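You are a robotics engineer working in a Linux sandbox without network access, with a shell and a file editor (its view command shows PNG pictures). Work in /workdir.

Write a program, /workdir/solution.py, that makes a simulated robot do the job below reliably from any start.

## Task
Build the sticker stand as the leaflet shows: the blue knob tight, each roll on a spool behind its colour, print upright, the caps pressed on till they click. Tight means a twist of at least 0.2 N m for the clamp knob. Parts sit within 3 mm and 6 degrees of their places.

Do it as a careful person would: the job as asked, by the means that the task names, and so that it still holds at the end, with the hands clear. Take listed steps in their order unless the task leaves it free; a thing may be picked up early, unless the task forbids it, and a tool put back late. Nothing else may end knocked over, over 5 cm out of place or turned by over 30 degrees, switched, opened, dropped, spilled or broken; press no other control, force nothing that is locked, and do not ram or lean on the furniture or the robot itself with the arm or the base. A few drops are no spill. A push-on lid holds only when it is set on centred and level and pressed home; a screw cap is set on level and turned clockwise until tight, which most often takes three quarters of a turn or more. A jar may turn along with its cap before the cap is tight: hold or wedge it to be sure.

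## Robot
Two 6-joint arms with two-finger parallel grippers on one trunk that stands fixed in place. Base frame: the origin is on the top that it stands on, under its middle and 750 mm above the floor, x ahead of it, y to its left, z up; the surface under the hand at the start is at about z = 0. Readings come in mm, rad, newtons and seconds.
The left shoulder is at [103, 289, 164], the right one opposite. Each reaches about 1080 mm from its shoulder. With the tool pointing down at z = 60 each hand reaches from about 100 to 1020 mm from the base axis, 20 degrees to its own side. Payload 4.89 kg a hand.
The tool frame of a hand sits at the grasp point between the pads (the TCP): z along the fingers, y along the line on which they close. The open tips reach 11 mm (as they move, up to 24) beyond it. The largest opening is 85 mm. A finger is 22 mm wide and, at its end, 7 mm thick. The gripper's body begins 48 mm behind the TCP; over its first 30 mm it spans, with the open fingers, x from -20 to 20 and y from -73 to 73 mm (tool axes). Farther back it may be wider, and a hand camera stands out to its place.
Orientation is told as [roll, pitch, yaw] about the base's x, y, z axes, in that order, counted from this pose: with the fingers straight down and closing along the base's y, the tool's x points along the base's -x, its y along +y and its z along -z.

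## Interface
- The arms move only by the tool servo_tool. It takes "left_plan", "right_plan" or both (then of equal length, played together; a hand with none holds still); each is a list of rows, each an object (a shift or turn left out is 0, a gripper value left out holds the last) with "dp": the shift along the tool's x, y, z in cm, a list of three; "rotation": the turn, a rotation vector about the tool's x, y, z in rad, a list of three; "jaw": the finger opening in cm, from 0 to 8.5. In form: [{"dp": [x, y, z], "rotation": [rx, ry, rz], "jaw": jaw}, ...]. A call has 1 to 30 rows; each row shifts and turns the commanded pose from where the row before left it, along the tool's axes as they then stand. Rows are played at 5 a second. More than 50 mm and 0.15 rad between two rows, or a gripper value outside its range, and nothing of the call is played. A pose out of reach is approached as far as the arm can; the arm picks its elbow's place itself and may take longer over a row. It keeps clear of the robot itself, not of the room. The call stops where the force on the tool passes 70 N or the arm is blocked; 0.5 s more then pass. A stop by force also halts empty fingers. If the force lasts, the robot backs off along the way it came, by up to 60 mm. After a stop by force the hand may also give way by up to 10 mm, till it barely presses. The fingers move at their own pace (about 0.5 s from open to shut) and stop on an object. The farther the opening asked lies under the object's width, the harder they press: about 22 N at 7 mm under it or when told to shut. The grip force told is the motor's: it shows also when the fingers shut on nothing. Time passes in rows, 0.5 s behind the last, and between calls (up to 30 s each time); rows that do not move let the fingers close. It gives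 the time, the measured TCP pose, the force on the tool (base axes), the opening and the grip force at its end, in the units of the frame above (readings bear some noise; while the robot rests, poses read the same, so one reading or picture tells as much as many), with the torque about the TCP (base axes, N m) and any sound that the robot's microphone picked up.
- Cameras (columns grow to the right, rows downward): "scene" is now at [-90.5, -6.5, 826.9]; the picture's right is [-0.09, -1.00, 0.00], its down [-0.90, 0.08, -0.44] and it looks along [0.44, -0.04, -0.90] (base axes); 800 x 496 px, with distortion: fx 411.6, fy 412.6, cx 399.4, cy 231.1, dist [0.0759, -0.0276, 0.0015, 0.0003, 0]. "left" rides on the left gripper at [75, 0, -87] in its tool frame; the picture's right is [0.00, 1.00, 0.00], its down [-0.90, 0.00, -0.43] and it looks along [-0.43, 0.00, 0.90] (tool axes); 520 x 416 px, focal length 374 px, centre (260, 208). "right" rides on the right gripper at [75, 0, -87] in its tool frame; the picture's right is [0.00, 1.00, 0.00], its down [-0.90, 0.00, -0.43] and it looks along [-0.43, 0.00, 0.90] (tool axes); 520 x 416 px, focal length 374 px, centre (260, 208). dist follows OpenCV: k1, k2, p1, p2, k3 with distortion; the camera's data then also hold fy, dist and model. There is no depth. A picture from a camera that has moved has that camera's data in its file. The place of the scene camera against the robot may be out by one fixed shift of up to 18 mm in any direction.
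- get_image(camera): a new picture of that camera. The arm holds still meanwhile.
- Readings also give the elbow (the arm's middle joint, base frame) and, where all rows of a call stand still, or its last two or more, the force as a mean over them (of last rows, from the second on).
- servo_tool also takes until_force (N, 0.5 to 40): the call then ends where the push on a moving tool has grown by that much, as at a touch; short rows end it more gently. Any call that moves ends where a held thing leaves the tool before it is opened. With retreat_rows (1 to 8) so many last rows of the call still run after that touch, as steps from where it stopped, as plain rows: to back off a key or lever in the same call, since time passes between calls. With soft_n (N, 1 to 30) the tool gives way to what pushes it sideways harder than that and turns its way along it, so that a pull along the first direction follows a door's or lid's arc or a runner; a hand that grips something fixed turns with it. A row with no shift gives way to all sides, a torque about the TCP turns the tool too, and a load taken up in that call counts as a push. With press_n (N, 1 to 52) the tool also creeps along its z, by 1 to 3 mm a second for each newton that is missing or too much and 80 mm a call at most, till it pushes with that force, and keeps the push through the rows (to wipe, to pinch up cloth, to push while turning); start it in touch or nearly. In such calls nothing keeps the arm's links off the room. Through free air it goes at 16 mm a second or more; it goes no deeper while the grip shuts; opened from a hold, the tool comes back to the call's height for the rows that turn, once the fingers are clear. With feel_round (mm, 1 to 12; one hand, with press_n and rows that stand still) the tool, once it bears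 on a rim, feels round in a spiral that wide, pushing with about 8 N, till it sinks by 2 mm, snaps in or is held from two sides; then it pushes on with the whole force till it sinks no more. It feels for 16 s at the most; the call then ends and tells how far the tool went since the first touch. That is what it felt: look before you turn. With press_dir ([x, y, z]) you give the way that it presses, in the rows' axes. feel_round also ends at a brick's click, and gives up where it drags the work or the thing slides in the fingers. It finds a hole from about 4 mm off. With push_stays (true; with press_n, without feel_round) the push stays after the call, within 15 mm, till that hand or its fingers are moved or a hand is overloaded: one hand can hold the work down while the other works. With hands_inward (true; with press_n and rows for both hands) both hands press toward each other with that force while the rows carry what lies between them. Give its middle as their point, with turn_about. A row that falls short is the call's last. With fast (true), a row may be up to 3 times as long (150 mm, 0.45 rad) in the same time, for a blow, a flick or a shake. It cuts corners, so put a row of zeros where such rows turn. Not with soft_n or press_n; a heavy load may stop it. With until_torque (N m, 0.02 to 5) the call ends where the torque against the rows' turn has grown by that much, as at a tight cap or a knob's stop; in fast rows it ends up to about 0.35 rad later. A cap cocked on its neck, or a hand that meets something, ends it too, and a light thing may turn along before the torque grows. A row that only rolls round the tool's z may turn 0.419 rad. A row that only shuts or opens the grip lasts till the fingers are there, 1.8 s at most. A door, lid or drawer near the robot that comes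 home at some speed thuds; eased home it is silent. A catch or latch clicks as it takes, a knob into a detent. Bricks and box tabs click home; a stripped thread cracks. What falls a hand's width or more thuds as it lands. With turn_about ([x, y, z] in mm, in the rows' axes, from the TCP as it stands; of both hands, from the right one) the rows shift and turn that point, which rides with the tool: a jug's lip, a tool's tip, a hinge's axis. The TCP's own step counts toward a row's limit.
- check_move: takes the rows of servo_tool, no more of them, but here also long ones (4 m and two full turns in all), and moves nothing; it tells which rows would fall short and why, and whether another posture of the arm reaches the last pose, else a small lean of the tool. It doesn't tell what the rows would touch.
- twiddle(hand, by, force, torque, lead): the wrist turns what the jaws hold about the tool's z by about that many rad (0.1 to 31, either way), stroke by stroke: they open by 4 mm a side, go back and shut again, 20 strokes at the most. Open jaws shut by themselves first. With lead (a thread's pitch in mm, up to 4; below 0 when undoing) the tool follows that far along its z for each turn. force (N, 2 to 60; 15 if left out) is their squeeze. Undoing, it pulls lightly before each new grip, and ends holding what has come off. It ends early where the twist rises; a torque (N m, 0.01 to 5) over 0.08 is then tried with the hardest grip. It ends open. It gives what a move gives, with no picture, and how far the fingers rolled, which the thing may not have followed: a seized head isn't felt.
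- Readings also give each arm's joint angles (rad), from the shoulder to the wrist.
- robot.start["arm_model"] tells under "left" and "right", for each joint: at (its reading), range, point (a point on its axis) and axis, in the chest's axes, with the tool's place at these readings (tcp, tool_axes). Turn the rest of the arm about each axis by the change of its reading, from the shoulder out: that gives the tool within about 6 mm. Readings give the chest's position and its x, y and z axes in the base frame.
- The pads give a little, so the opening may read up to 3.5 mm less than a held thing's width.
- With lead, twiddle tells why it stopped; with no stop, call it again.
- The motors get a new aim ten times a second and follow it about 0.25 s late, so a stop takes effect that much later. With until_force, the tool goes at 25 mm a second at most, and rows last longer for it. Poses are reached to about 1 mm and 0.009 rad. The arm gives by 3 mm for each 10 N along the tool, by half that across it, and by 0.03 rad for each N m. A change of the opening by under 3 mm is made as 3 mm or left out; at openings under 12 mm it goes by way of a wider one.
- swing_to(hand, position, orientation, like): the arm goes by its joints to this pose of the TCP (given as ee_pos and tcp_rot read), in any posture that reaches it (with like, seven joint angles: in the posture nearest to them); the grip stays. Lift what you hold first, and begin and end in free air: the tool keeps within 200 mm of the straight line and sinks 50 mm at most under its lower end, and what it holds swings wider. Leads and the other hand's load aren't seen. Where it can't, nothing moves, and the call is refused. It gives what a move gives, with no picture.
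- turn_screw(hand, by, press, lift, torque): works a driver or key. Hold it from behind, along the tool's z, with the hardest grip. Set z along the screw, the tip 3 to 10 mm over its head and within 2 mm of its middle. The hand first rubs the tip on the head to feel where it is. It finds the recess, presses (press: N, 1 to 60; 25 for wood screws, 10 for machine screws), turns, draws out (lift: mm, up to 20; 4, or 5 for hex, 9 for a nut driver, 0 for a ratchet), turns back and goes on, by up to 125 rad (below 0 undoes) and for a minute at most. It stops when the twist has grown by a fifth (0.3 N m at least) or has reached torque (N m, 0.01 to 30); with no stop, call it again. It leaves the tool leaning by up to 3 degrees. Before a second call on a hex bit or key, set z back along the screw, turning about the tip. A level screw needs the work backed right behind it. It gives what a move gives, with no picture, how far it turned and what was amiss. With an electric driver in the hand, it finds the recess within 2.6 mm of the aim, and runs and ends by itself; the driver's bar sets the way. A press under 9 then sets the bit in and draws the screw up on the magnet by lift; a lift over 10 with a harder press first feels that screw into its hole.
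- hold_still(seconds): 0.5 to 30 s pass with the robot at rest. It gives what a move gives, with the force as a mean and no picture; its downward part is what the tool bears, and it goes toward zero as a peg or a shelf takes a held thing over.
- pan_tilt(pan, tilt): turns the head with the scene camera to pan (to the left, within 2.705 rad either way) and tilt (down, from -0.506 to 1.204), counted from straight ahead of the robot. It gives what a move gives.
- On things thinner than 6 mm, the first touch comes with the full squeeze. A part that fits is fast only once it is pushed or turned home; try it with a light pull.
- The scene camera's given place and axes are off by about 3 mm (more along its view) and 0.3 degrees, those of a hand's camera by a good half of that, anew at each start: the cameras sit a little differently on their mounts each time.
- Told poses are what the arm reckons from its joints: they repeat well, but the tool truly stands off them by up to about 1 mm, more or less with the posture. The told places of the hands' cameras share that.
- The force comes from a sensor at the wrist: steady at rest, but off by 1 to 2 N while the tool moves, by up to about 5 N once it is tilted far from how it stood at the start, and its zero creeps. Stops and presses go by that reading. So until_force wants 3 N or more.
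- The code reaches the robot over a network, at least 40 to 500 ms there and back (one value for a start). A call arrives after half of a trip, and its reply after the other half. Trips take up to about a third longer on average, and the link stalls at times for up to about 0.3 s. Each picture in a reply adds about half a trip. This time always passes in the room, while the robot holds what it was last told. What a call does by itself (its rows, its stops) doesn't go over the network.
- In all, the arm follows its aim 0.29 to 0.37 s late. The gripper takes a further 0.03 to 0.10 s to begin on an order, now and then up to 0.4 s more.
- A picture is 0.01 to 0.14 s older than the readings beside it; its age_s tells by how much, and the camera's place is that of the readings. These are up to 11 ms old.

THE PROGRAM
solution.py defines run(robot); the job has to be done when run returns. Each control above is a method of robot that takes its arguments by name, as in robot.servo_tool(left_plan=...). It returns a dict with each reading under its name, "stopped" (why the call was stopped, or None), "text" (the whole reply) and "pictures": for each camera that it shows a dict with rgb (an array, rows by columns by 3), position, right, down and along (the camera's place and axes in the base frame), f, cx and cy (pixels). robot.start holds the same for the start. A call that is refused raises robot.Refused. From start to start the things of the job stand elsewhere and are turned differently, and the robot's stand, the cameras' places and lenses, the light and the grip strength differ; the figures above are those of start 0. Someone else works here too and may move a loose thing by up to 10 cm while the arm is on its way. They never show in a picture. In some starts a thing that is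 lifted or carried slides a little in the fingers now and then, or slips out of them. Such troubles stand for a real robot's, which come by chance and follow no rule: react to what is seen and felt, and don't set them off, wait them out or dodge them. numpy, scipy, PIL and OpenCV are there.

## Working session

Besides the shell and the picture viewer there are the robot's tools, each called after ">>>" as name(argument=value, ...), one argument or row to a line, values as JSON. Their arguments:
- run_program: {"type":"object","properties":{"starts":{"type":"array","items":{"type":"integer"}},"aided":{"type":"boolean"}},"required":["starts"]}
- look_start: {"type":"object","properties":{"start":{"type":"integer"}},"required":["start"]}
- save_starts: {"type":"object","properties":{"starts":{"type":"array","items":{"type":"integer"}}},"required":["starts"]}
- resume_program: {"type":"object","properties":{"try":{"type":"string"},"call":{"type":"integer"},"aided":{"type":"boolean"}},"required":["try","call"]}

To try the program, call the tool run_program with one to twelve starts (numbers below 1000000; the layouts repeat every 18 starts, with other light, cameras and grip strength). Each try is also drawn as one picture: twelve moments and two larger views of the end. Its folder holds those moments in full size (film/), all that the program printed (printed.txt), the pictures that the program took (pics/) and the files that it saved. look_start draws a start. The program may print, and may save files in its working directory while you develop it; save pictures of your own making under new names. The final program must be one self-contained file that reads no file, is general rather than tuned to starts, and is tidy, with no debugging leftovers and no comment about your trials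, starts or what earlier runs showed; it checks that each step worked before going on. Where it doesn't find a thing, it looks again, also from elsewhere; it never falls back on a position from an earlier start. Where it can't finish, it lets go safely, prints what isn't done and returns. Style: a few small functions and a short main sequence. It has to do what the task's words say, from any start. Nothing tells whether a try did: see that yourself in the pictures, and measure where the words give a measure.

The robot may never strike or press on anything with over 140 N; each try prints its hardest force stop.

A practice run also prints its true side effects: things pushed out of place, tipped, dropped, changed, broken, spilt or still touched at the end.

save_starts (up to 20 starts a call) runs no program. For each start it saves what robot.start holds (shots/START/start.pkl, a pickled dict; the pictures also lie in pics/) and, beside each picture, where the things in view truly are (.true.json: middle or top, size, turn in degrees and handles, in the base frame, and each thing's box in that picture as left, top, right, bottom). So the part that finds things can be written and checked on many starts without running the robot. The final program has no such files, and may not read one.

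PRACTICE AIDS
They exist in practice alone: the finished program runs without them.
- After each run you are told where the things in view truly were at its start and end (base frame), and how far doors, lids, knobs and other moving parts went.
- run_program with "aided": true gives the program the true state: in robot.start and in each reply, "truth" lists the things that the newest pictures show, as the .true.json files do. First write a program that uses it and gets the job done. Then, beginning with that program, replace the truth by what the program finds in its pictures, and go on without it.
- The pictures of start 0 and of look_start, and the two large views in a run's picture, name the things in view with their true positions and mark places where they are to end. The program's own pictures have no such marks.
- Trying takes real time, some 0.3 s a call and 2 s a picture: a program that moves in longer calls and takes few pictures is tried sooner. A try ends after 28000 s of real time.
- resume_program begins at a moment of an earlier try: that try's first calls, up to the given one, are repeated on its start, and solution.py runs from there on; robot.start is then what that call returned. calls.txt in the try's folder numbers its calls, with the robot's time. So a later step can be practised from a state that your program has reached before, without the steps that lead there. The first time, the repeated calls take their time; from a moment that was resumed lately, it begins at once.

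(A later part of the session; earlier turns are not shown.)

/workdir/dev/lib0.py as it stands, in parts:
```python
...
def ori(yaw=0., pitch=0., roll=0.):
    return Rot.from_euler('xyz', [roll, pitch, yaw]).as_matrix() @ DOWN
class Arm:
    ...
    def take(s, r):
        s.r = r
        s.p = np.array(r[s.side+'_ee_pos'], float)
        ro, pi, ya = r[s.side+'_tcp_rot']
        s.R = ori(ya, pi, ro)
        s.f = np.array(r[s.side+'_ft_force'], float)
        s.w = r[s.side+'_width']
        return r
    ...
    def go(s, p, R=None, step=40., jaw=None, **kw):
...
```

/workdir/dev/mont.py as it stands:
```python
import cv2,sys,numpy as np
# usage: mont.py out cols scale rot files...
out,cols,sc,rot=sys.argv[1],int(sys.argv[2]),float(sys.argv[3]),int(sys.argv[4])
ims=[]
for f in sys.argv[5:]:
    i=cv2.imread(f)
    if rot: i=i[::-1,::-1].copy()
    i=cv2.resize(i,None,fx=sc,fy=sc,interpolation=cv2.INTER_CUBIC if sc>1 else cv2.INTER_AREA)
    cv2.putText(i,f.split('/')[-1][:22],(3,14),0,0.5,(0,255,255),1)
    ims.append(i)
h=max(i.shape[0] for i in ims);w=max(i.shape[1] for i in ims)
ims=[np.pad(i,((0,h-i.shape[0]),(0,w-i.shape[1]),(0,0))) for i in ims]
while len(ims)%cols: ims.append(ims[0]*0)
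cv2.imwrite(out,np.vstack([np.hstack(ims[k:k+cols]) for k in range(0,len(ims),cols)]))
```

View /workdir/pics/a.png

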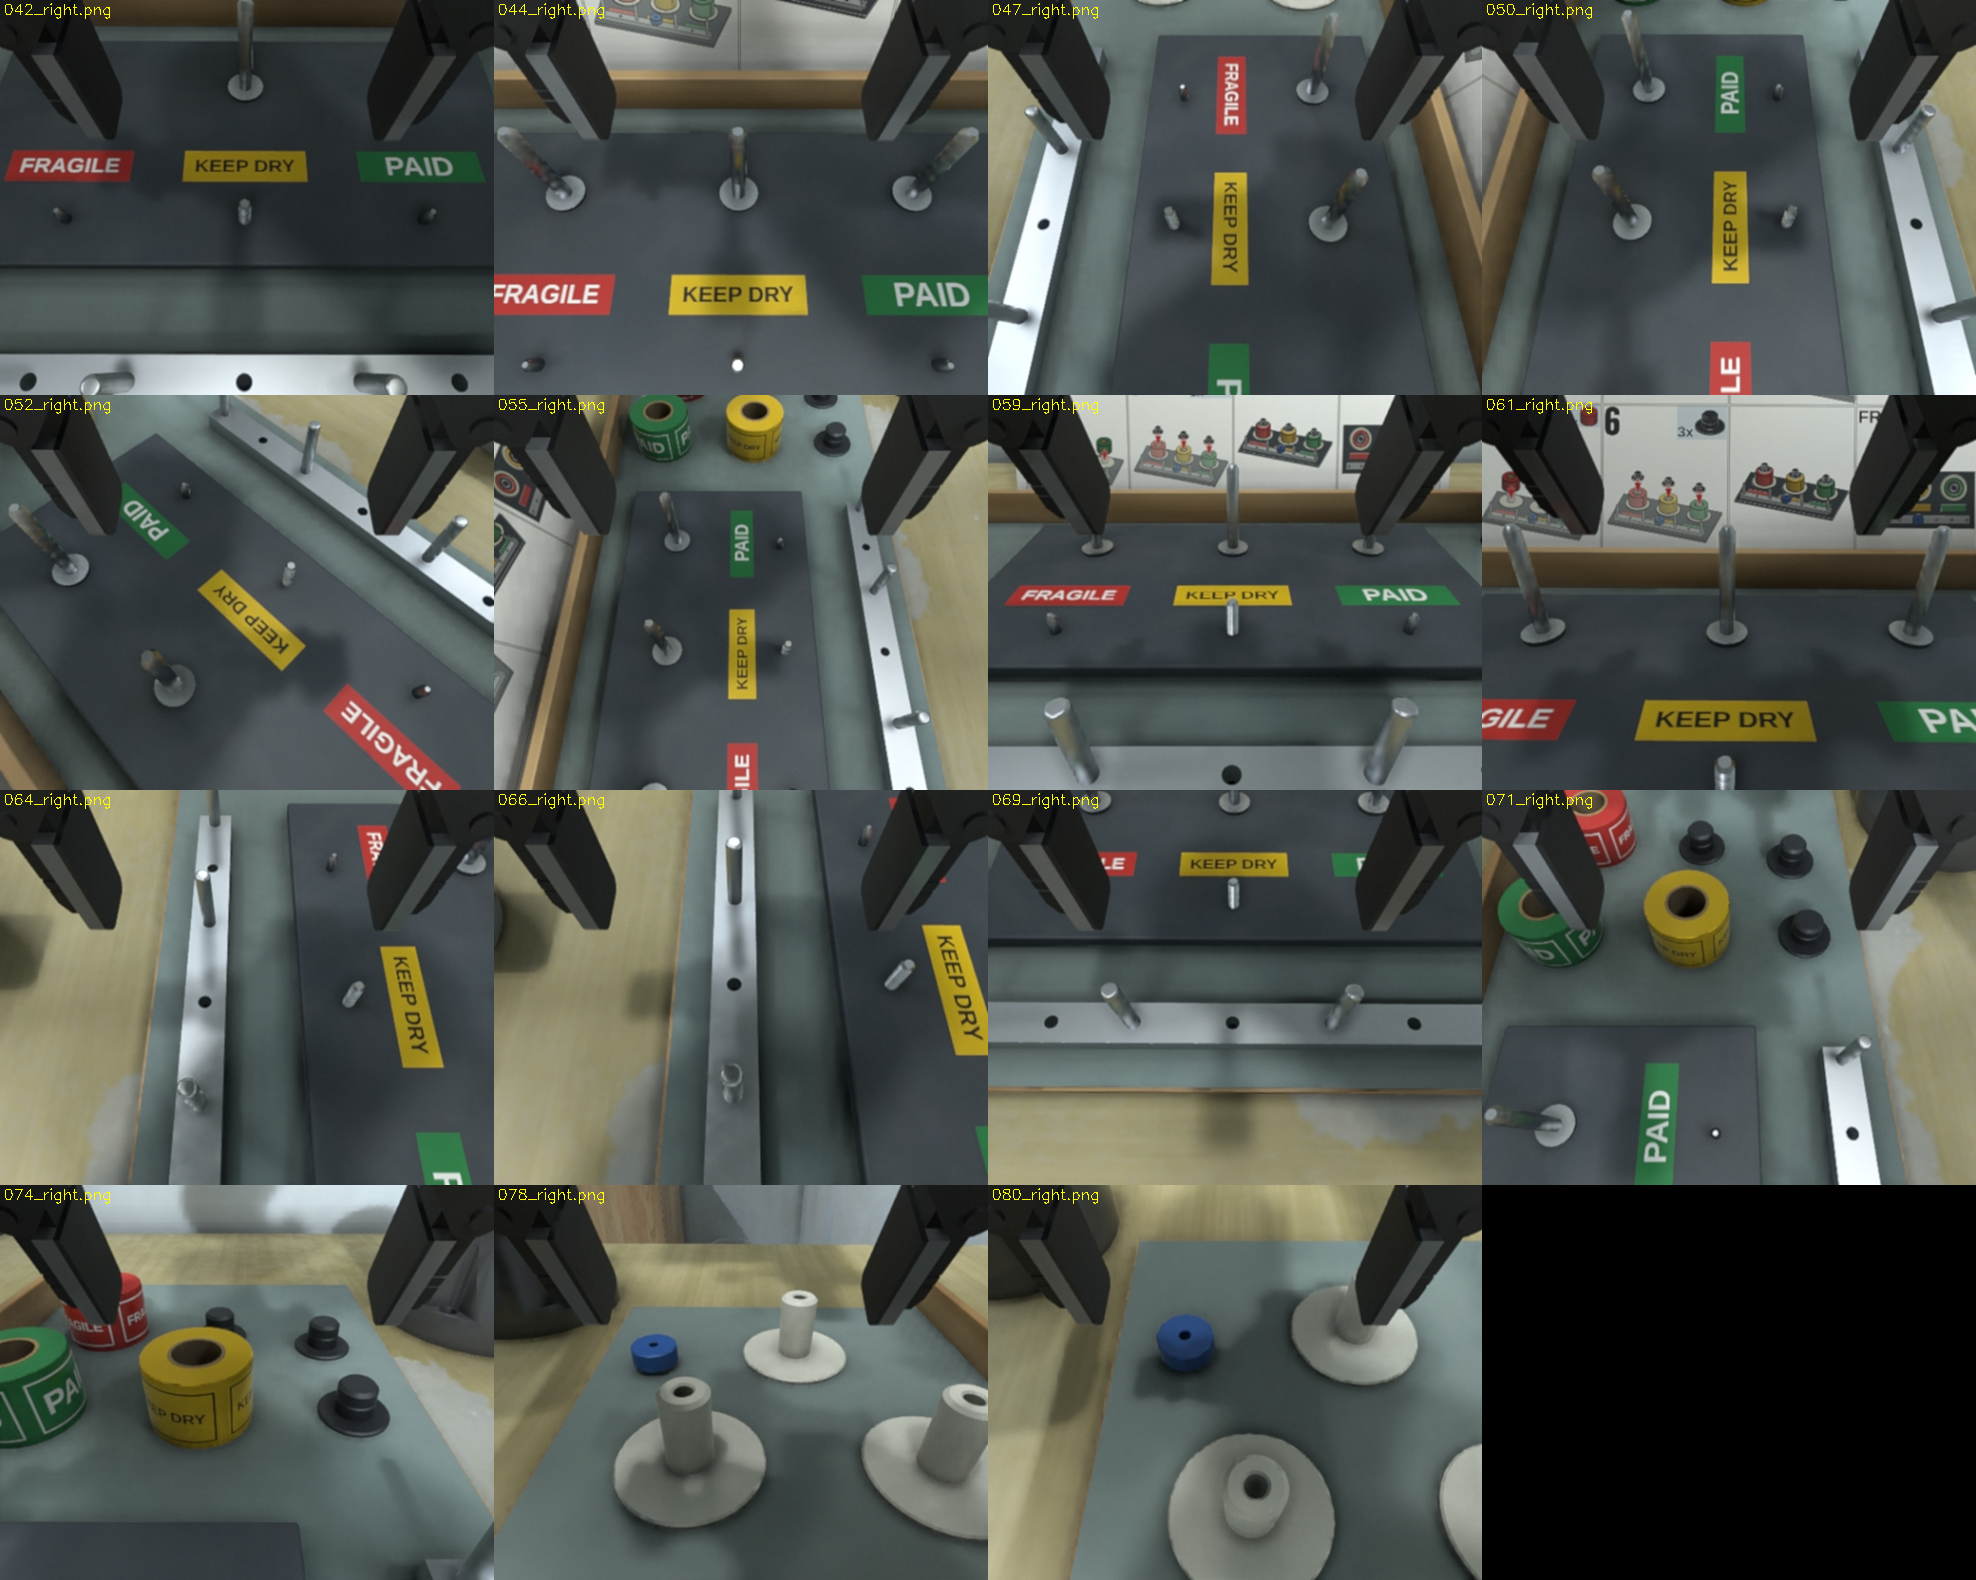

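```bash
cd /workdir; cat dev/lib0.py > solution.py; cat >> solution.py <<'E'
def chk(A,p,R):
    rv = Rot.from_matrix(A.R.T @ R).as_rotvec()
    r = A.robot.check_move(**{A.side+'_plan':[{'dp':(A.R.T@(np.array(p,float)-A.p)/10).tolist(),'rotation':rv.tolist()}]})
    t=r['text']
    if 'every row' in t: return 'ok'
    import re
    m=re.search(r'row 1: (.*?); short by ([\d.]+)',t)
    return (m.group(1).replace('the arm would meet ','')[:14]+' '+m.group(2)) if m else t
def run(robot):
    L, R = Arm(robot,'left'), Arm(robot,'right')
    R.go([300,-100,200]); 
    for i in range(4): R.go([300,-100,200],ori())
    for i in range(3): R.go([300,-100,150],ori())
    r=robot.servo_tool(right_plan=[{}]); R.take(r); print(R.p, r['right_tcp_rot'])
    r=robot.servo_tool(right_plan=[{'dp':[0.05,0,0]}]); R.take(r); print(R.p, r['right_tcp_rot'])
    r=robot.servo_tool(right_plan=[{'dp':[0.05,0,0]}]); R.take(r); print(R.p, r['right_tcp_rot'])
    r=robot.servo_tool(right_plan=[{'dp':[0,0.03,0]}]); R.take(r); print(R.p, r['right_tcp_rot'])
    r=robot.servo_tool(right_plan=[{'dp':[0,0.03,0]}]); R.take(r); print(R.p, r['right_tcp_rot'])
    r=robot.hold_still(seconds=1); R.take(r); print(R.p, r['right_tcp_rot'])
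    R.go([400,-300,350],ori())
    L.go([350,200,250],ori())
    L.go([300,-40,200],ori())
    for park in ([500,-450,450],[420,-620,400],[520,-300,520]):
        r=R.go(park,ori()); print(r['right_joint angles'],r['right_elbow'])
        robot.get_image(camera='scene')
        for p in ([200,-275,20],[205,-350,20],[205,-400,20],[280,-415,20],[160,-400,20],[365,-436,30],[105,-6,10],[105,-62,10]):
            print(p,[chk(L,p,ori(yaw)) for yaw in (-2.3,-1.57,-0.8,0,0.8,1.57,2.3)])
E
```

```text
(no output)
```

>>> run_program(
  starts=[0],
  aided=true,
)

```text
start 0: the program ran to its end; ended at 65 s after 191 calls; force stops 0; side effects: none; picture: runs/004_start0/film.png
truly, at the start (base frame, mm): roll spool middle [360.0, 200.0, 32.0], turned -90.0 degrees; red sticker roll middle [365.0, -370.0, 28.0], turned -90.0 degrees; roll spool middle [235.0, 205.0, 32.0], turned -90.0 degrees; yellow sticker roll middle [285.0, -275.0, 28.0], turned -90.0 degrees; roll spool middle [300.0, 310.0, 32.0], turned -90.0 degrees; green sticker roll middle [380.0, -275.0, 28.0], turned -90.0 degrees; guide bar middle [188.0, -40.0, 34.0], turned -90.0 degrees; spindle cap middle [200.0, -275.0, 19.0], turned -90.0 degrees; spindle cap middle [205.0, -350.0, 19.0], turned -90.0 degrees; spindle cap middle [280.0, -365.0, 19.0], turned -90.0 degrees; clamp knob middle [200.0, 295.0, 17.0], turned -90.0 degrees; leaflet middle [545.0, -40.0, 133.0], turned -90.0 degrees; sticker stand base middle [320.0, -40.0, 45.0], turned -90.0 degrees; sticker kit board middle [295.0, -40.0, 19.0], turned -90.0 degrees
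truly, at the end (base frame, mm): roll spool middle [360.0, 200.0, 32.0], turned -90.0 degrees; red sticker roll middle [365.0, -370.0, 28.0], turned -90.0 degrees; roll spool middle [235.0, 205.0, 32.0], turned -90.0 degrees; yellow sticker roll middle [285.0, -275.0, 28.0], turned -90.0 degrees; roll spool middle [300.0, 310.0, 32.0], turned -90.0 degrees; green sticker roll middle [380.0, -275.0, 28.0], turned -90.0 degrees; guide bar middle [188.0, -40.0, 34.0], turned -90.0 degrees; spindle cap middle [200.0, -275.0, 19.0], turned -90.0 degrees; spindle cap middle [205.0, -350.0, 19.0], turned -90.0 degrees; spindle cap middle [280.0, -365.0, 19.0], turned -90.0 degrees; clamp knob middle [200.0, 295.0, 17.0], turned -90.0 degrees; sticker stand base middle [320.0, -40.0, 45.0], turned -90.0 degrees; sticker kit board middle [295.0, -40.0, 19.0], turned -90.0 degrees; leaflet middle [545.0, -40.0, 133.0], turned -90.0 degrees
3, 0.0, 1.635, 1.403, 1.567, -0.841] [-0.0, -343.2, 578.0]
[200, -275, 20] ['the other arm 96.0', 'the other arm 101.0', 'the other arm 111.0', 'the other arm 99.0', 'the other arm 132.0', 'the other arm 153.0', 'the other arm 154.0']
[205, -350, 20] ['the other arm 173.0', 'the other arm 182.0', 'the other arm 182.0', 'the other arm 160.0', 'the other arm 199.0', 'the other arm 216.0', 'the other arm 216.0']
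[205, -400, 20] ['the other arm 228.0', 'the other arm 228.0', 'the other arm 226.0', 'the other arm 210.0', 'the other arm 242.0', 'the other arm 257.0', 'the other arm 258.0']
[280, -415, 20] ['the other arm 195.0', 'the other arm 196.0', 'the other arm 167.0', 'the other arm 209.0', 'the other arm 235.0', 'the other arm 240.0', 'the other arm 166.0']
[160, -400, 20] ['the other arm 250.0', 'the other arm 251.0', 'the other arm 251.0', 'the other arm 236.0', 'the other arm 251.0', 'the other arm 269.0', 'the other arm 277.0']
[365, -436, 30] ['ok', 'ok', 'ok', 'ok', 'ok', 'ok', 'joint 6 at its 55.0']
[105, -6, 10] ["the robot's bo 5.0", "the robot's bo 14.0", 'ok', "the robot's bo 9.0", 'ok', "the robot's bo 14.0", 'joint 6 at its 40.0']
[105, -62, 10] ["the robot's bo 5.0", 'ok', 'ok', 'ok', "the robot's bo 4.0", 'ok', 'joint 6 at its 44.0']
right go [ 520 -300  520] -> [ 520.4 -298.5  517.4] [-0.009, 0.0, 0.0] f [-0.6 -0.4 -0.3] w 85.1 None t 53.4
[-0.023, 0.01, 0.0, 1.11, 1.121, 1.58, -0.023] [65.2, -413.0, 588.9]
[200, -275, 20] ['ok', 'the other arm 14.0', 'ok', 'the other arm 76.0', 'the other arm 87.0', 'the other arm 19.0', 'joint 6 at its 51.0']
[205, -350, 20] ['ok', "the robot's bo 17.0", 'the other arm 65.0', 'the other arm 126.0', 'the other arm 35.0', "the robot's bo 11.0", 'joint 6 at its 65.0']
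[205, -400, 20] ['the other arm 14.0', "the robot's bo 37.0", 'the other arm 108.0', 'the other arm 153.0', 'the other arm 75.0', "the robot's bo 37.0", 'joint 6 at its 75.0']
[280, -415, 20] ['ok', 'ok', 'ok', 'ok', 'ok', 'ok', 'joint 6 at its 65.0']
[160, -400, 20] ['the other arm 171.0', 'the other arm 157.0', 'the other arm 166.0', 'the other arm 208.0', 'the other arm 212.0', 'the other arm 144.0', 'the other arm 168.0']
[365, -436, 30] ['ok', 'ok', 'ok', 'ok', 'ok', 'ok', 'joint 6 at its 55.0']
[105, -6, 10] ["the robot's bo 5.0", "the robot's bo 14.0", 'ok', "the robot's bo 9.0", 'ok', "the robot's bo 14.0", 'joint 6 at its 40.0']
[105, -62, 10] ["the robot's bo 5.0", 'ok', 'ok', 'ok', "the robot's bo 4.0", 'ok', 'joint 6 at its 44.0']
```

```bash
cd /workdir; cat runs/004*/printed.txt
```

```text
right go [ 300 -100  200] -> [300.2 -99.5 199.7] [0.0, -0.003, 0.0] f [ 0.5 -0.4  0.2] w 85.1 None t 2.4
right go [ 300 -100  200] -> [ 299.7 -100.1  199.2] [0.0, 0.0, 0.0] f [ 0.5 -0.3  0.1] w 85.1 None t 3.5
right go [ 300 -100  200] -> [ 299.9 -100.2  200.2] [0.0, 0.0, 0.0] f [ 0.1 -0.5  0.3] w 85.1 None t 4.5
right go [ 300 -100  200] -> [ 299.9 -100.2  200.1] [0.0, 0.0, 0.0] f [-0.1 -0.5 -0.1] w 85.1 None t 5.6
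right go [ 300 -100  200] -> [ 299.9 -100.2  200.1] [0.0, 0.0, 0.0] f [ 0.5 -0.3  0.1] w 85.1 None t 6.6
right go [ 300 -100  150] -> [300.4 -99.9 150. ] [0.0, 0.0, 0.0] f [0.1 0.  0.4] w 85.1 None t 7.9
right go [ 300 -100  150] -> [ 300.3 -100.   150. ] [0.0, 0.0, 0.0] f [0.2 0.  0.4] w 85.1 None t 9.0
right go [ 300 -100  150] -> [ 300.3 -100.   150. ] [0.0, 0.0, 0.0] f [-0.1  0.   0.1] w 85.1 None t 10.0
[ 300.3 -100.   150. ] [0.0, 0.0, 0.0]
[ 299. -100.  150.] [0.0, 0.0, 0.0]
[ 299. -100.  150.] [0.0, 0.0, 0.0]
[ 299. -100.  150.] [0.0, 0.0, 0.0]
[298.3 -99.  149.8] [0.0, 0.0, 0.0]
[298.4 -99.1 149.8] [0.0, 0.0, 0.0]
right go [ 400 -300  350] -> [ 400.6 -300.1  350.2] [0.002, 0.0, 0.0] f [ 0.   0.1 -0.2] w 85.1 None t 19.6
left go [350 200 250] -> [350.  199.5 249.5] [0.002, -0.001, -0.002] f [ 1.6  0.2 -0.6] w 85.1 None t 22.1
left go [300 -40 200] -> [300.5 -39.4 201. ] [0.003, 0.0, -0.002] f [ 1.   0.1 -0.5] w 85.1 None t 24.3
right go [ 500 -450  450] -> [ 500.4 -450.2  450.2] [0.002, 0.0, 0.0] f [-0.4  0.   0.1] w 85.1 None t 26.4
[-0.377, -0.133, 0.0, 1.428, 1.293, 1.569, -0.377] [9.9, -392.9, 585.1]
[200, -275, 20] ['the other arm 65.0', 'the other arm 102.0', 'the other arm 98.0', 'the other arm 102.0', 'the other arm 136.0', 'the other arm 135.0', 'the other arm 88.0']
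[205, -350, 20] ['the other arm 161.0', 'the other arm 162.0', 'the other arm 132.0', 'the other arm 173.0', 'the other arm 193.0', 'the other arm 192.0', 'the other arm 141.0']
[205, -400, 20] ['the other arm 203.0', 'the other arm 201.0', 'the other arm 171.0', 'the other arm 217.0', 'the other arm 233.0', 'the other arm 232.0', 'the other arm 178.0']
[280, -415, 20] ['ok', 'ok', 'ok', 'the other arm 133.0', 'ok', 'ok', 'joint 6 at its 65.0']
[160, -400, 20] ['the other arm 237.0', 'the other arm 237.0', 'the other arm 220.0', 'the other arm 239.0', 'the other arm 258.0', 'the other arm 260.0', 'the other arm 255.0']
[365, -436, 30] ['ok', 'ok', 'ok', 'ok', 'ok', 'ok', 'joint 6 at its 55.0']
[105, -6, 10] ["the robot's bo 5.0", "the robot's bo 14.0", 'ok', "the robot's bo 9.0", 'ok', "the robot's bo 14.0", 'joint 6 at its 40.0']
[105, -62, 10] ["the robot's bo 5.0", 'ok', 'ok', 'ok', "the robot's bo 4.0", 'ok', 'joint 6 at its 44.0']
right go [ 420 -620  400] -> [ 419.8 -620.   400.4] [0.003, -0.002, 0.0] f [-0.1 -0.1  0.1] w 85.1 None t 39.6
[-0.841, -0.23, 0.0, 1.635, 1.403, 1.567, -0.841] [-0.0, -343.2, 578.0]
[200, -275, 20] ['the other arm 96.0', 'the other arm 101.0', 'the other arm 111.0', 'the other arm 99.0', 'the other arm 132.0', 'the other arm 153.0', 'the other arm 154.0']
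[205, -350, 20] ['the other arm 173.0', 'the other arm 182.0', 'the other arm 182.0', 'the other arm 160.0', 'the other arm 199.0', 'the other arm 216.0', 'the other arm 216.0']
[205, -400, 20] ['the other arm 228.0', 'the other arm 228.0', 'the other arm 226.0', 'the other arm 210.0', 'the other arm 242.0', 'the other arm 257.0', 'the other arm 258.0']
[280, -415, 20] ['the other arm 195.0', 'the other arm 196.0', 'the other arm 167.0', 'the other arm 209.0', 'the other arm 235.0', 'the other arm 240.0', 'the other arm 166.0']
[160, -400, 20] ['the other arm 250.0', 'the other arm 251.0', 'the other arm 251.0', 'the other arm 236.0', 'the other arm 251.0', 'the other arm 269.0', 'the other arm 277.0']
[365, -436, 30] ['ok', 'ok', 'ok', 'ok', 'ok', 'ok', 'joint 6 at its 55.0']
[105, -6, 10] ["the robot's bo 5.0", "the robot's bo 14.0", 'ok', "the robot's bo 9.0", 'ok', "the robot's bo 14.0", 'joint 6 at its 40.0']
[105, -62, 10] ["the robot's bo 5.0", 'ok', 'ok', 'ok', "the robot's bo 4.0", 'ok', 'joint 6 at its 44.0']
right go [ 520 -300  520] -> [ 520.4 -298.5  517.4] [-0.009, 0.0, 0.0] f [-0.6 -0.4 -0.3] w 85.1 None t 53.4
[-0.023, 0.01, 0.0, 1.11, 1.121, 1.58, -0.023] [65.2, -413.0, 588.9]
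[200, -275, 20] ['ok', 'the other arm 14.0', 'ok', 'the other arm 76.0', 'the other arm 87.0', 'the other arm 19.0', 'joint 6 at its 51.0']
[205, -350, 20] ['ok', "the robot's bo 17.0", 'the other arm 65.0', 'the other arm 126.0', 'the other arm 35.0', "the robot's bo 11.0", 'joint 6 at its 65.0']
[205, -400, 20] ['the other arm 14.0', "the robot's bo 37.0", 'the other arm 108.0', 'the other arm 153.0', 'the other arm 75.0', "the robot's bo 37.0", 'joint 6 at its 75.0']
[280, -415, 20] ['ok', 'ok', 'ok', 'ok', 'ok', 'ok', 'joint 6 at its 65.0']
[160, -400, 20] ['the other arm 171.0', 'the other arm 157.0', 'the other arm 166.0', 'the other arm 208.0', 'the other arm 212.0', 'the other arm 144.0', 'the other arm 168.0']
[365, -436, 30] ['ok', 'ok', 'ok', 'ok', 'ok', 'ok', 'joint 6 at its 55.0']
[105, -6, 10] ["the robot's bo 5.0", "the robot's bo 14.0", 'ok', "the robot's bo 9.0", 'ok', "the robot's bo 14.0", 'joint 6 at its 40.0']
[105, -62, 10] ["the robot's bo 5.0", 'ok', 'ok', 'ok', "the robot's bo 4.0", 'ok', 'joint 6 at its 44.0']
```

```bash
cd /workdir; cat dev/lib0.py > solution.py; cat >> solution.py <<'E'
import re
def chk(A,p,R):
    rv = Rot.from_matrix(A.R.T @ R).as_rotvec()
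    r = A.robot.check_move(**{A.side+'_plan':[{'dp':(A.R.T@(np.array([p[0],p[1],130.])-A.p)/10).tolist(),'rotation':rv.tolist()},{'dp':[0,0,(130-p[2])/10]}]})
    t=r['text']
    if 'every row' in t: return 'ok'
    m=re.findall(r'row (\d): (.*?); short by ([\d.]+)',t)
    return '/'.join(a+b.replace('the arm would meet the ','').replace("robot's ",'')[:5]+c[:-2] for a,b,c in m) if m else t
def run(robot):
    L, R = Arm(robot,'left'), Arm(robot,'right')
    R.go([450,-250,350],ori(),jaw=45)
    R.go([450,-100,600],ori())
    L.go([350,200,200],ori(),jaw=45)
    L.go([280,-150,130],ori())
    for park in ([450,-100,600],[300,-50,650],[180,-100,700]):
        r=R.go(park,ori()); print(r['right_joint angles'],r['right_elbow'])
        robot.get_image(camera='scene')
        for p in ([200,-275,20],[205,-350,20],[205,-400,20],[190,-400,20],[170,-400,20],[205,-440,20],[280,-415,20]):
            print(p,[chk(L,p,ori(yaw)) for yaw in (-3.0,-2.3,-1.57,-0.8,0,0.8,1.57)])
    for p in ([105,-6,10],[105,-62,10],[105,60,10],[90,0,10],[90,60,10]):
        print(p,[chk(L,p,ori(yaw)) for yaw in (-1.8,-1.57,-1.3,1.3,1.57,1.8)])
E
```

```text
(no output)
```

>>> run_program(
  starts=[0],
  aided=true,
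)

```text
start 0: the program ran to its end; ended at 50 s after 187 calls; force stops 0; side effects: none; picture: runs/005_start0/film.png
truly, at the start (base frame, mm): roll spool middle [360.0, 200.0, 32.0], turned -90.0 degrees; red sticker roll middle [365.0, -370.0, 28.0], turned -90.0 degrees; roll spool middle [235.0, 205.0, 32.0], turned -90.0 degrees; yellow sticker roll middle [285.0, -275.0, 28.0], turned -90.0 degrees; roll spool middle [300.0, 310.0, 32.0], turned -90.0 degrees; green sticker roll middle [380.0, -275.0, 28.0], turned -90.0 degrees; guide bar middle [188.0, -40.0, 34.0], turned -90.0 degrees; spindle cap middle [200.0, -275.0, 19.0], turned -90.0 degrees; spindle cap middle [205.0, -350.0, 19.0], turned -90.0 degrees; spindle cap middle [280.0, -365.0, 19.0], turned -90.0 degrees; clamp knob middle [200.0, 295.0, 17.0], turned -90.0 degrees; leaflet middle [545.0, -40.0, 133.0], turned -90.0 degrees; sticker stand base middle [320.0, -40.0, 45.0], turned -90.0 degrees; sticker kit board middle [295.0, -40.0, 19.0], turned -90.0 degrees
truly, at the end (base frame, mm): roll spool middle [360.0, 200.0, 32.0], turned -90.0 degrees; red sticker roll middle [365.0, -370.0, 28.0], turned -90.0 degrees; roll spool middle [235.0, 205.0, 32.0], turned -90.0 degrees; yellow sticker roll middle [285.0, -275.0, 28.0], turned -90.0 degrees; roll spool middle [300.0, 310.0, 32.0], turned -90.0 degrees; green sticker roll middle [380.0, -275.0, 28.0], turned -90.0 degrees; guide bar middle [188.0, -40.0, 34.0], turned -90.0 degrees; spindle cap middle [200.0, -275.0, 19.0], turned -90.0 degrees; spindle cap middle [205.0, -350.0, 19.0], turned -90.0 degrees; spindle cap middle [280.0, -365.0, 19.0], turned -90.0 degrees; clamp knob middle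 [200.0, 295.0, 17.0], turned -90.0 degrees; sticker stand base middle [320.0, -40.0, 45.0], turned -90.0 degrees; sticker kit board middle [295.0, -40.0, 19.0], turned -90.0 degrees; leaflet middle [545.0, -40.0, 133.0], turned -90.0 degrees
 600] -> [ 450.1 -100.4  599.7] [0.0, 0.0, 0.0] f [ 0.6 -0.2 -0.1] w 45.1 None t 10.8
[0.417, 0.229, 0.0, 0.604, 0.833, 1.571, 0.417] [144.9, -374.8, 578.0]
[200, -275, 20] ['ok', 'ok', 'ok', 'ok', 'ok', 'ok', 'ok']
[205, -350, 20] ['ok', 'ok', 'ok', 'ok', '2other98', '2other73', 'ok']
[205, -400, 20] ['ok', 'ok', '2other73', '2body29', '1other18', 'ok', '2other73']
[190, -400, 20] ['2other66', '2body17', '1other13', '2other83', '1other43', '2other81', '1other15']
[170, -400, 20] ['1other19', '1other21', '1other47', '1other34', '1other61', '1other70', '1other39']
[205, -440, 20] ['1body5', '1body5', '1body6', '1body5', '1other20', '1body5', '1body6']
[280, -415, 20] ['ok', 'ok', 'ok', 'ok', 'ok', 'ok', 'ok']
right go [300 -50 650] -> [300.5 -49.9 650.3] [-0.002, 0.002, 0.0] f [-0.1 -0.1  0.2] w 45.1 None t 22.8
[0.686, 0.199, 0.0, 0.45, 0.648, 1.571, 0.686] [121.1, -361.0, 581.1]
[200, -275, 20] ['ok', 'ok', 'ok', 'ok', 'ok', 'ok', 'ok']
[205, -350, 20] ['ok', 'ok', 'ok', 'ok', '2other84', '2other66', 'ok']
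[205, -400, 20] ['ok', 'ok', '2other67', '2body29', '1other4', 'ok', '2other67']
[190, -400, 20] ['2other58', '2body17', '1other8', '2body75', '1other35', '2other78', '1other9']
[170, -400, 20] ['1other8', '1other11', '1other39', '1other31', '1other55', '1other61', '1other33']
[205, -440, 20] ['1body5', '1body5', '1body6', '1body5', '1body5', '1body5', '1body6']
[280, -415, 20] ['ok', 'ok', 'ok', 'ok', 'ok', 'ok', 'ok']
right go [ 180 -100  700] -> [180.3 -99.7 700.2] [0.0, 0.004, 0.0] f [ 0.4 -0.2 -0.1] w 45.1 None t 34.7
[0.808, 0.126, 0.0, 0.3, 0.424, 1.569, 0.808] [91.8, -377.0, 586.0]
[200, -275, 20] ['ok', 'ok', 'ok', 'ok', 'ok', 'ok', 'ok']
[205, -350, 20] ['ok', 'ok', 'ok', 'ok', '2other78', '2other63', 'ok']
[205, -400, 20] ['ok', 'ok', '2other63', '2body29', '2other108', 'ok', '2other64']
[190, -400, 20] ['2other55', '2body17', '1other7', '2body70', '1other32', '2other78', '1other8']
[170, -400, 20] ['2other110', '1other9', '1other38', '1other31', '1other53', '1other57', '1other31']
[205, -440, 20] ['1body5', '1body5', '1body6', '1body5', '1body5', '1body5', '1body6']
[280, -415, 20] ['ok', 'ok', 'ok', 'ok', 'ok', 'ok', 'ok']
[105, -6, 10] ['2body15', '2body14', '2body15', '2body15', '2body14', '2body15']
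[105, -62, 10] ['ok', 'ok', 'ok', 'ok', 'ok', 'ok']
[105, 60, 10] ['ok', 'ok', 'ok', 'ok', 'ok', 'ok']
[90, 0, 10] ['2body49', '2body41', '2body46', '2body46', '2body41', '2body48']
[90, 60, 10] ['ok', 'ok', '2body13', 'ok', 'ok', '2body11']
```

```bash
cd /workdir; head -22 runs/005*/printed.txt;  P=runs/005_start0/pics; python3 dev/mont.py pics/a.png 2 0.8 0 $(ls $P/*scene.png | tail -n +2)
```

```text
right go [ 450 -250  350] -> [ 450.1 -250.5  349.8] [0.003, -0.002, 0.0] f [ 0.1 -0.2  0. ] w 45.1 None t 2.0
right go [ 450 -100  600] -> [450.1 -98.6 600.4] [0.0, -0.003, 0.0] f [-0.1 -0.2 -0.7] w 45.1 None t 4.5
left go [350 200 200] -> [349.8 200.2 199.9] [0.002, -0.002, 0.0] f [ 1.2 -0.3 -0.4] w 45.1 None t 6.9
left go [ 280 -150  130] -> [ 279.2 -150.   130.3] [0.004, 0.0, -0.002] f [ 1.3 -0.1 -0.7] w 45.1 None t 9.8
right go [ 450 -100  600] -> [ 450.1 -100.4  599.7] [0.0, 0.0, 0.0] f [ 0.6 -0.2 -0.1] w 45.1 None t 10.8
[0.417, 0.229, 0.0, 0.604, 0.833, 1.571, 0.417] [144.9, -374.8, 578.0]
[200, -275, 20] ['ok', 'ok', 'ok', 'ok', 'ok', 'ok', 'ok']
[205, -350, 20] ['ok', 'ok', 'ok', 'ok', '2other98', '2other73', 'ok']
[205, -400, 20] ['ok', 'ok', '2other73', '2body29', '1other18', 'ok', '2other73']
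[190, -400, 20] ['2other66', '2body17', '1other13', '2other83', '1other43', '2other81', '1other15']
[170, -400, 20] ['1other19', '1other21', '1other47', '1other34', '1other61', '1other70', '1other39']
[205, -440, 20] ['1body5', '1body5', '1body6', '1body5', '1other20', '1body5', '1body6']
[280, -415, 20] ['ok', 'ok', 'ok', 'ok', 'ok', 'ok', 'ok']
right go [300 -50 650] -> [300.5 -49.9 650.3] [-0.002, 0.002, 0.0] f [-0.1 -0.1  0.2] w 45.1 None t 22.8
[0.686, 0.199, 0.0, 0.45, 0.648, 1.571, 0.686] [121.1, -361.0, 581.1]
[200, -275, 20] ['ok', 'ok', 'ok', 'ok', 'ok', 'ok', 'ok']
[205, -350, 20] ['ok', 'ok', 'ok', 'ok', '2other84', '2other66', 'ok']
[205, -400, 20] ['ok', 'ok', '2other67', '2body29', '1other4', 'ok', '2other67']
[190, -400, 20] ['2other58', '2body17', '1other8', '2body75', '1other35', '2other78', '1other9']
[170, -400, 20] ['1other8', '1other11', '1other39', '1other31', '1other55', '1other61', '1other33']
[205, -440, 20] ['1body5', '1body5', '1body6', '1body5', '1body5', '1body5', '1body6']
[280, -415, 20] ['ok', 'ok', 'ok', 'ok', 'ok', 'ok', 'ok']
```

View /workdir/pics/a.png

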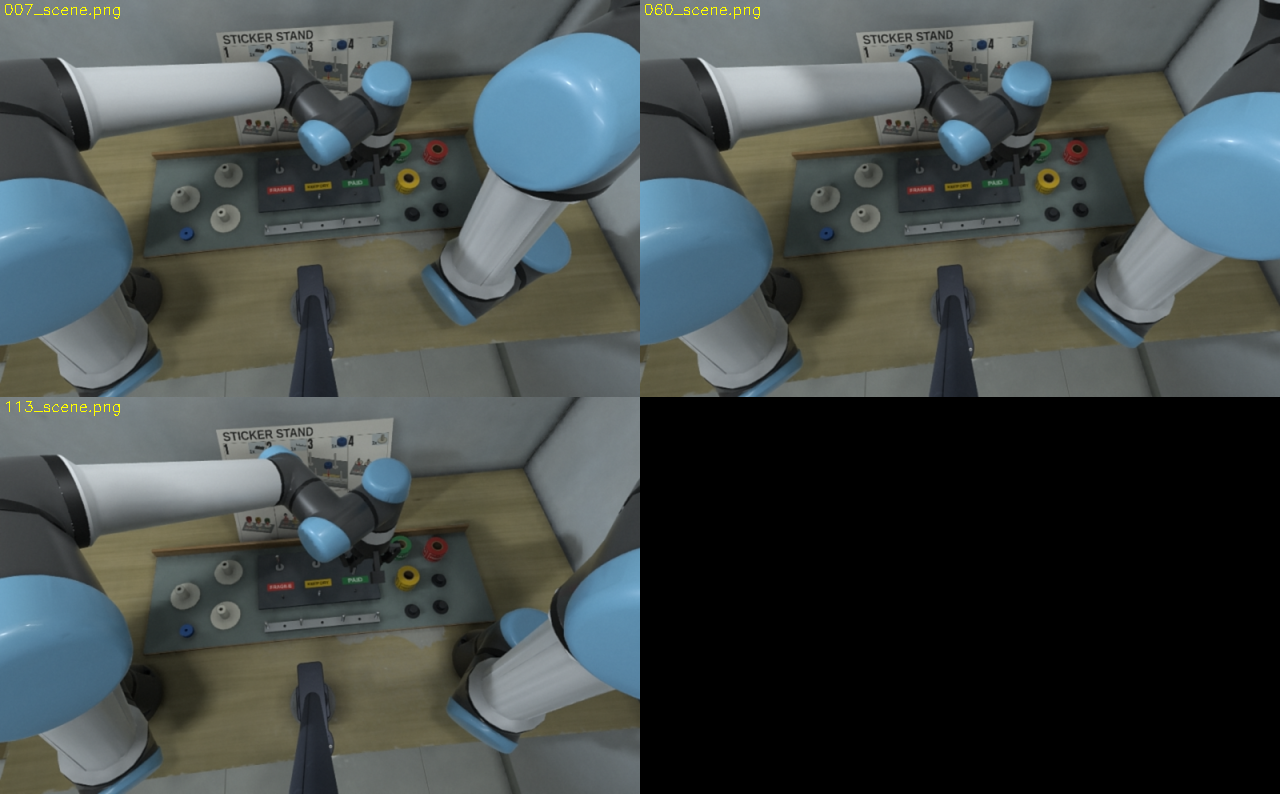

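```bash
cd /workdir; cat > dev/geo.py <<'E'
import numpy as np, cv2, json, glob
from scipy.spatial.transform import Rotation as Rot
from scipy.optimize import least_squares
from scipy.ndimage import map_coordinates, gaussian_filter
def load(path):
    d=json.load(open(path.replace('.png','.json')))
    d['rgb']=cv2.imread(path)[:,:,::-1].copy()
    return d
class Cam:
    def __init__(s,d,fix=np.zeros(6)):
        s.d=d; s.rgb=d['rgb']
        A=np.array([d['right'],d['down'],d['along']],float).T
        u,_,vt=np.linalg.svd(A); A=u@vt
        s.p=np.array(d['position'],float)+A@fix[:3]
        s.R=A@Rot.from_rotvec(fix[3:6]).as_matrix()
        s.f=d['f']; s.c=np.array([d['cx'],d['cy']])
    def proj(s,P):
        q=(np.asarray(P,float)-s.p)@s.R
        return q[...,:2]/q[...,2:]*s.f+s.c-0.5
    def ray(s,uv):
        uv=(np.asarray(uv,float)+0.5-s.c)/s.f
        return np.concatenate([uv,np.ones(uv.shape[:-1]+(1,))],-1)@s.R.T
    def on(s,uv,z):
        r=s.ray(uv); return s.p+r*((z-s.p[2])/r[...,2:])
def edges(cam,P,T,reach=4):
    uv=cam.proj(P); t=cam.proj(P+0.01*T)-uv; t/=np.linalg.norm(t,axis=1,keepdims=True)
    n=np.stack([t[:,1],-t[:,0]],1)
    k=np.arange(-reach-1,reach+1.01,0.25)
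    S=uv[:,None]+n[:,None]*k[None,:,None]
    img=gaussian_filter(cam.rgb.astype(float),(0.7,0.7,0))
    v=np.stack([map_coordinates(img[...,c],[S[...,1],S[...,0]],order=3,mode='nearest') for c in range(3)],-1)
    g=np.linalg.norm(v[:,4:]-v[:,:-4],axis=-1); kk=k[2:-2]
    i=g.argmax(1); st=g.max(1)
    w=np.clip(g-0.6*st[:,None],0,None)*(abs(kk[None]-kk[i][:,None])<1.6)
    off=(w*kk).sum(1)/np.maximum(w.sum(1),1e-9)
    h,wd=img.shape[:2]
    ok=(uv[:,0]>6)&(uv[:,0]<wd-7)&(uv[:,1]>6)&(uv[:,1]<h-7)&(abs(off)<reach)
    return uv+n*off[:,None],n,st,ok
def rect(cx,cy,z,a,b,n=12):
    P=[];T=[]
    for s in (-1,1):
        for t in np.linspace(-.85,.85,n): P.append([cx+s*a/2,cy+t*b/2,z]);T.append([0,1,0])
        for t in np.linspace(-.7,.7,n//2): P.append([cx+t*a/2,cy+s*b/2,z]);T.append([1,0,0])
    return np.array(P),np.array(T,float)
def circ(cx,cy,z,r,n=36):
    a=np.arange(n)*2*np.pi/n
    return np.stack([cx+r*np.cos(a),cy+r*np.sin(a),z+0*a],1),np.stack([-np.sin(a),np.cos(a),0*a],1)
def crop(cam,Pc,half,curves,sc=6,gamma=0.7,flip=True):
    c=cam.proj(np.array(Pc,float)); x0,y0=int(c[0]-half),int(c[1]-half)
    M=np.array([[sc,0,-(x0-0.5)*sc-0.5],[0,sc,-(y0-0.5)*sc-0.5]],float)
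    im=cv2.warpAffine(cam.rgb[:,:,::-1],M,(2*half*sc,2*half*sc),flags=cv2.INTER_CUBIC)
    im=(255*(im/255.)**gamma).astype(np.uint8)
    for P in curves:
        for q in cam.proj(P):
            q=M[:,:2]@q+M[:,2]
            if abs(q).max()<1e4: cv2.circle(im,(int(round(q[0])),int(round(q[1]))),1,(255,0,255),-1)
    return im[::-1,::-1] if flip else im
E
cat > dev/cal0.py <<'E'
import sys; sys.path.insert(0,'dev')
from geo import *
ds=[load(f'runs/003_start0/pics/{n:03d}_right.png') for n in (42,44,47,50,52,55,59,61,64,66,69,71)]+[load(f'runs/002_start0/pics/{n:03d}_right.png') for n in (22,27)]
c=Cam(ds[0])
hsv=cv2.cvtColor(c.rgb,cv2.COLOR_RGB2HSV); m=((hsv[...,1]>110)&(hsv[...,2]>50)).astype(np.uint8)
n,l,st,ce=cv2.connectedComponentsWithStats(m)
for i in range(1,n):
    if st[i,4]>800:
        yx=np.argwhere(l==i); P=c.on(yx[:,::-1],18); print(P.min(0),P.max(0))
def model(x):
    Ps=[rect(x[6],x[7]+k*x[8],x[9],x[10],x[11]) for k in (-1,0,1)]
    return np.vstack([p[0] for p in Ps]),np.vstack([p[1] for p in Ps])
x=np.array([0,0,0,0,0,0,299,-40,92,18,20,66.])
for reach in (8,6,4,3,3):
    P,T=model(x); obs=[edges(Cam(d,x[:6]),P,T,reach) for d in ds]
    def res(x):
        P,T=model(x)
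        return np.concatenate([(((Cam(d,x[:6]).proj(P)-o[0])*o[1]).sum(1))[o[3]&(o[2]>12)] for d,o in zip(ds,obs)])
    r=least_squares(res,x,loss='cauchy',f_scale=0.5,x_scale=[1,1,1,.003,.003,.003]+[1]*6); x=r.x
    print(np.round(x,4),np.median(abs(r.fun)))
np.save('dev/fix0.npy',x[:6])
for d,o in zip(ds,obs):
    e=((Cam(d,x[:6]).proj(model(x)[0])-o[0])*o[1]).sum(1)[o[3]&(o[2]>12)]; print(len(e),np.round(np.median(abs(e)),2),end=' | ')
E
python3 dev/cal0.py
```

```text
[ 291.49336634 -177.51699902   18.        ] [ 312.23071116 -105.7377305    18.        ]
[291.23714403 -75.65876169  18.        ] [312.71363718  -2.90836862  18.        ]
[291.59854482  27.03759195  18.        ] [312.43583439  99.42273354  18.        ]
[422.02582806 -32.02288524  18.        ] [448.44208059  83.65199714  18.        ]
[-9.290000e-01 -1.414700e+00  6.938000e-01 -3.000000e-04 -6.000000e-04
 -6.000000e-04  2.984885e+02 -4.032480e+01  9.046670e+01  2.092860e+01
  2.036500e+01  7.044380e+01] 0.21734108742628352
[-9.399000e-01 -1.443500e+00  7.367000e-01 -3.000000e-04 -6.000000e-04
 -6.000000e-04  2.984966e+02 -4.033180e+01  9.274140e+01  2.088550e+01
  2.038640e+01  7.044470e+01] 0.14906050024070053
[-9.327000e-01 -1.390100e+00  7.042000e-01 -1.000000e-04 -6.000000e-04
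 -7.000000e-04  2.984872e+02 -4.032690e+01  9.281640e+01  2.092160e+01
  2.037420e+01  7.043600e+01] 0.13654426166293412
[-9.306000e-01 -1.366600e+00  6.981000e-01 -0.000000e+00 -6.000000e-04
 -7.000000e-04  2.984861e+02 -4.032620e+01  9.280890e+01  2.094170e+01
  2.037290e+01  7.043130e+01] 0.132009103420692
[-9.302000e-01 -1.366100e+00  6.980000e-01 -0.000000e+00 -6.000000e-04
 -7.000000e-04  2.984861e+02 -4.032610e+01  9.280930e+01  2.094200e+01
  2.037290e+01  7.043130e+01] 0.13195108853686907
62 0.11 | 75 0.13 | 70 0.12 | 65 0.06 | 74 0.05 | 57 0.1 | 72 0.38 | 57 0.17 | 60 0.27 | 37 0.35 | 55 0.17 | 20 0.21 | 62 0.13 | 62 0.19 | 
```

```bash
cd /workdir; cat > dev/meas.py <<'E'
import sys; sys.path.insert(0,'dev')
from geo import *
fix=np.load('dev/fix0.npy')
C={n:Cam(load(f'runs/003_start0/pics/{n:03d}_right.png'),fix) for n in (42,44,47,50,52,55,59,61,64,66,69,71,74,78,80)}
C.update({n:Cam(load(f'runs/002_start0/pics/{n:03d}_right.png'),fix) for n in (22,24,27,29,31)})
def fitc(name,x,views,minst=6):
    x=np.array(x,float)
    for reach in (5,4,3,2,2):
        obs=[edges(C[v],*circ(*x),reach) for v in views]
        res=lambda x: np.concatenate([((C[v].proj(circ(*x)[0])-o[0])*o[1]).sum(1)[o[3]&(o[2]>minst)] for v,o in zip(views,obs)])
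        r=least_squares(res,x,loss='cauchy',f_scale=0.4); x=r.x
    print(name,np.round(x,2),np.round(np.median(abs(r.fun)),2),len(r.fun))
    return x
if __name__=='__main__':
    for y in (-133,-40,53): fitc('washer',[360,y,23,10],[42,44,47,50,55,59,61,22,27])
    for y in (-130,-40,50): fitc('barhole',[188,y,18,3.5],[42,47,50,59,64,66,69,71,24,52,55])
    fitc('roll top',[285,-275,48,27.5],[55,71,74,29,31])
    fitc('roll core out',[285,-275,48,15],[55,71,74,29,31])
    fitc('roll bore',[285,-275,48,12.5],[55,71,74,29,31])
    fitc('cap flange',[200,-275,10,19],[71,74,31],3)
    fitc('spool flange',[235,205,12,36],[78,80])
    fitc('spool bore',[235,205,55,5],[78,80])
    fitc('knob bore',[200,295,26,3],[78,80])
    ims=[crop(C[59],[266,-40,30],35,[],8),crop(C[59],[266,50,25],35,[],8),crop(C[61],[360,-40,55],70,[],4),crop(C[74],[200,-275,20],47,[],6),crop(C[78],[235,205,30],94,[],3),crop(C[78],[200,295,18],35,[],8)]
    ims=[cv2.resize(i,(560,560)) for i in ims]
    cv2.imwrite('pics/a.png',np.vstack([np.hstack(ims[:3]),np.hstack(ims[3:])]))
E
python3 dev/meas.py
```

```text
washer [ 363.63 -135.31   20.5    11.38] 0.95 87
washer [355.5  -40.36  23.6   11.16] 0.13 293
washer [363.89  54.58  21.6   10.18] 0.82 65
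barhole [ 188.1  -131.75   20.79    0.  ] 0.31 224
barhole [188.49 -40.33  20.55   3.4 ] 0.19 350
barhole [190.13  48.76  20.99   2.72] 0.43 84
roll top [ 285.37 -275.17   48.45   27.95] 0.2 161
roll core out [ 285.45 -275.34   48.81   12.49] 0.16 180
roll bore [ 285.45 -275.34   48.81   12.49] 0.16 180
cap flange [ 200.43 -275.15    9.56   20.1 ] 0.2 100
spool flange [235.24 204.65  11.4   38.08] 0.27 59
spool bore [235.48 204.9   54.39   4.31] 0.23 69
knob bore [200.37 295.12  25.86   3.06] 0.24 72
```

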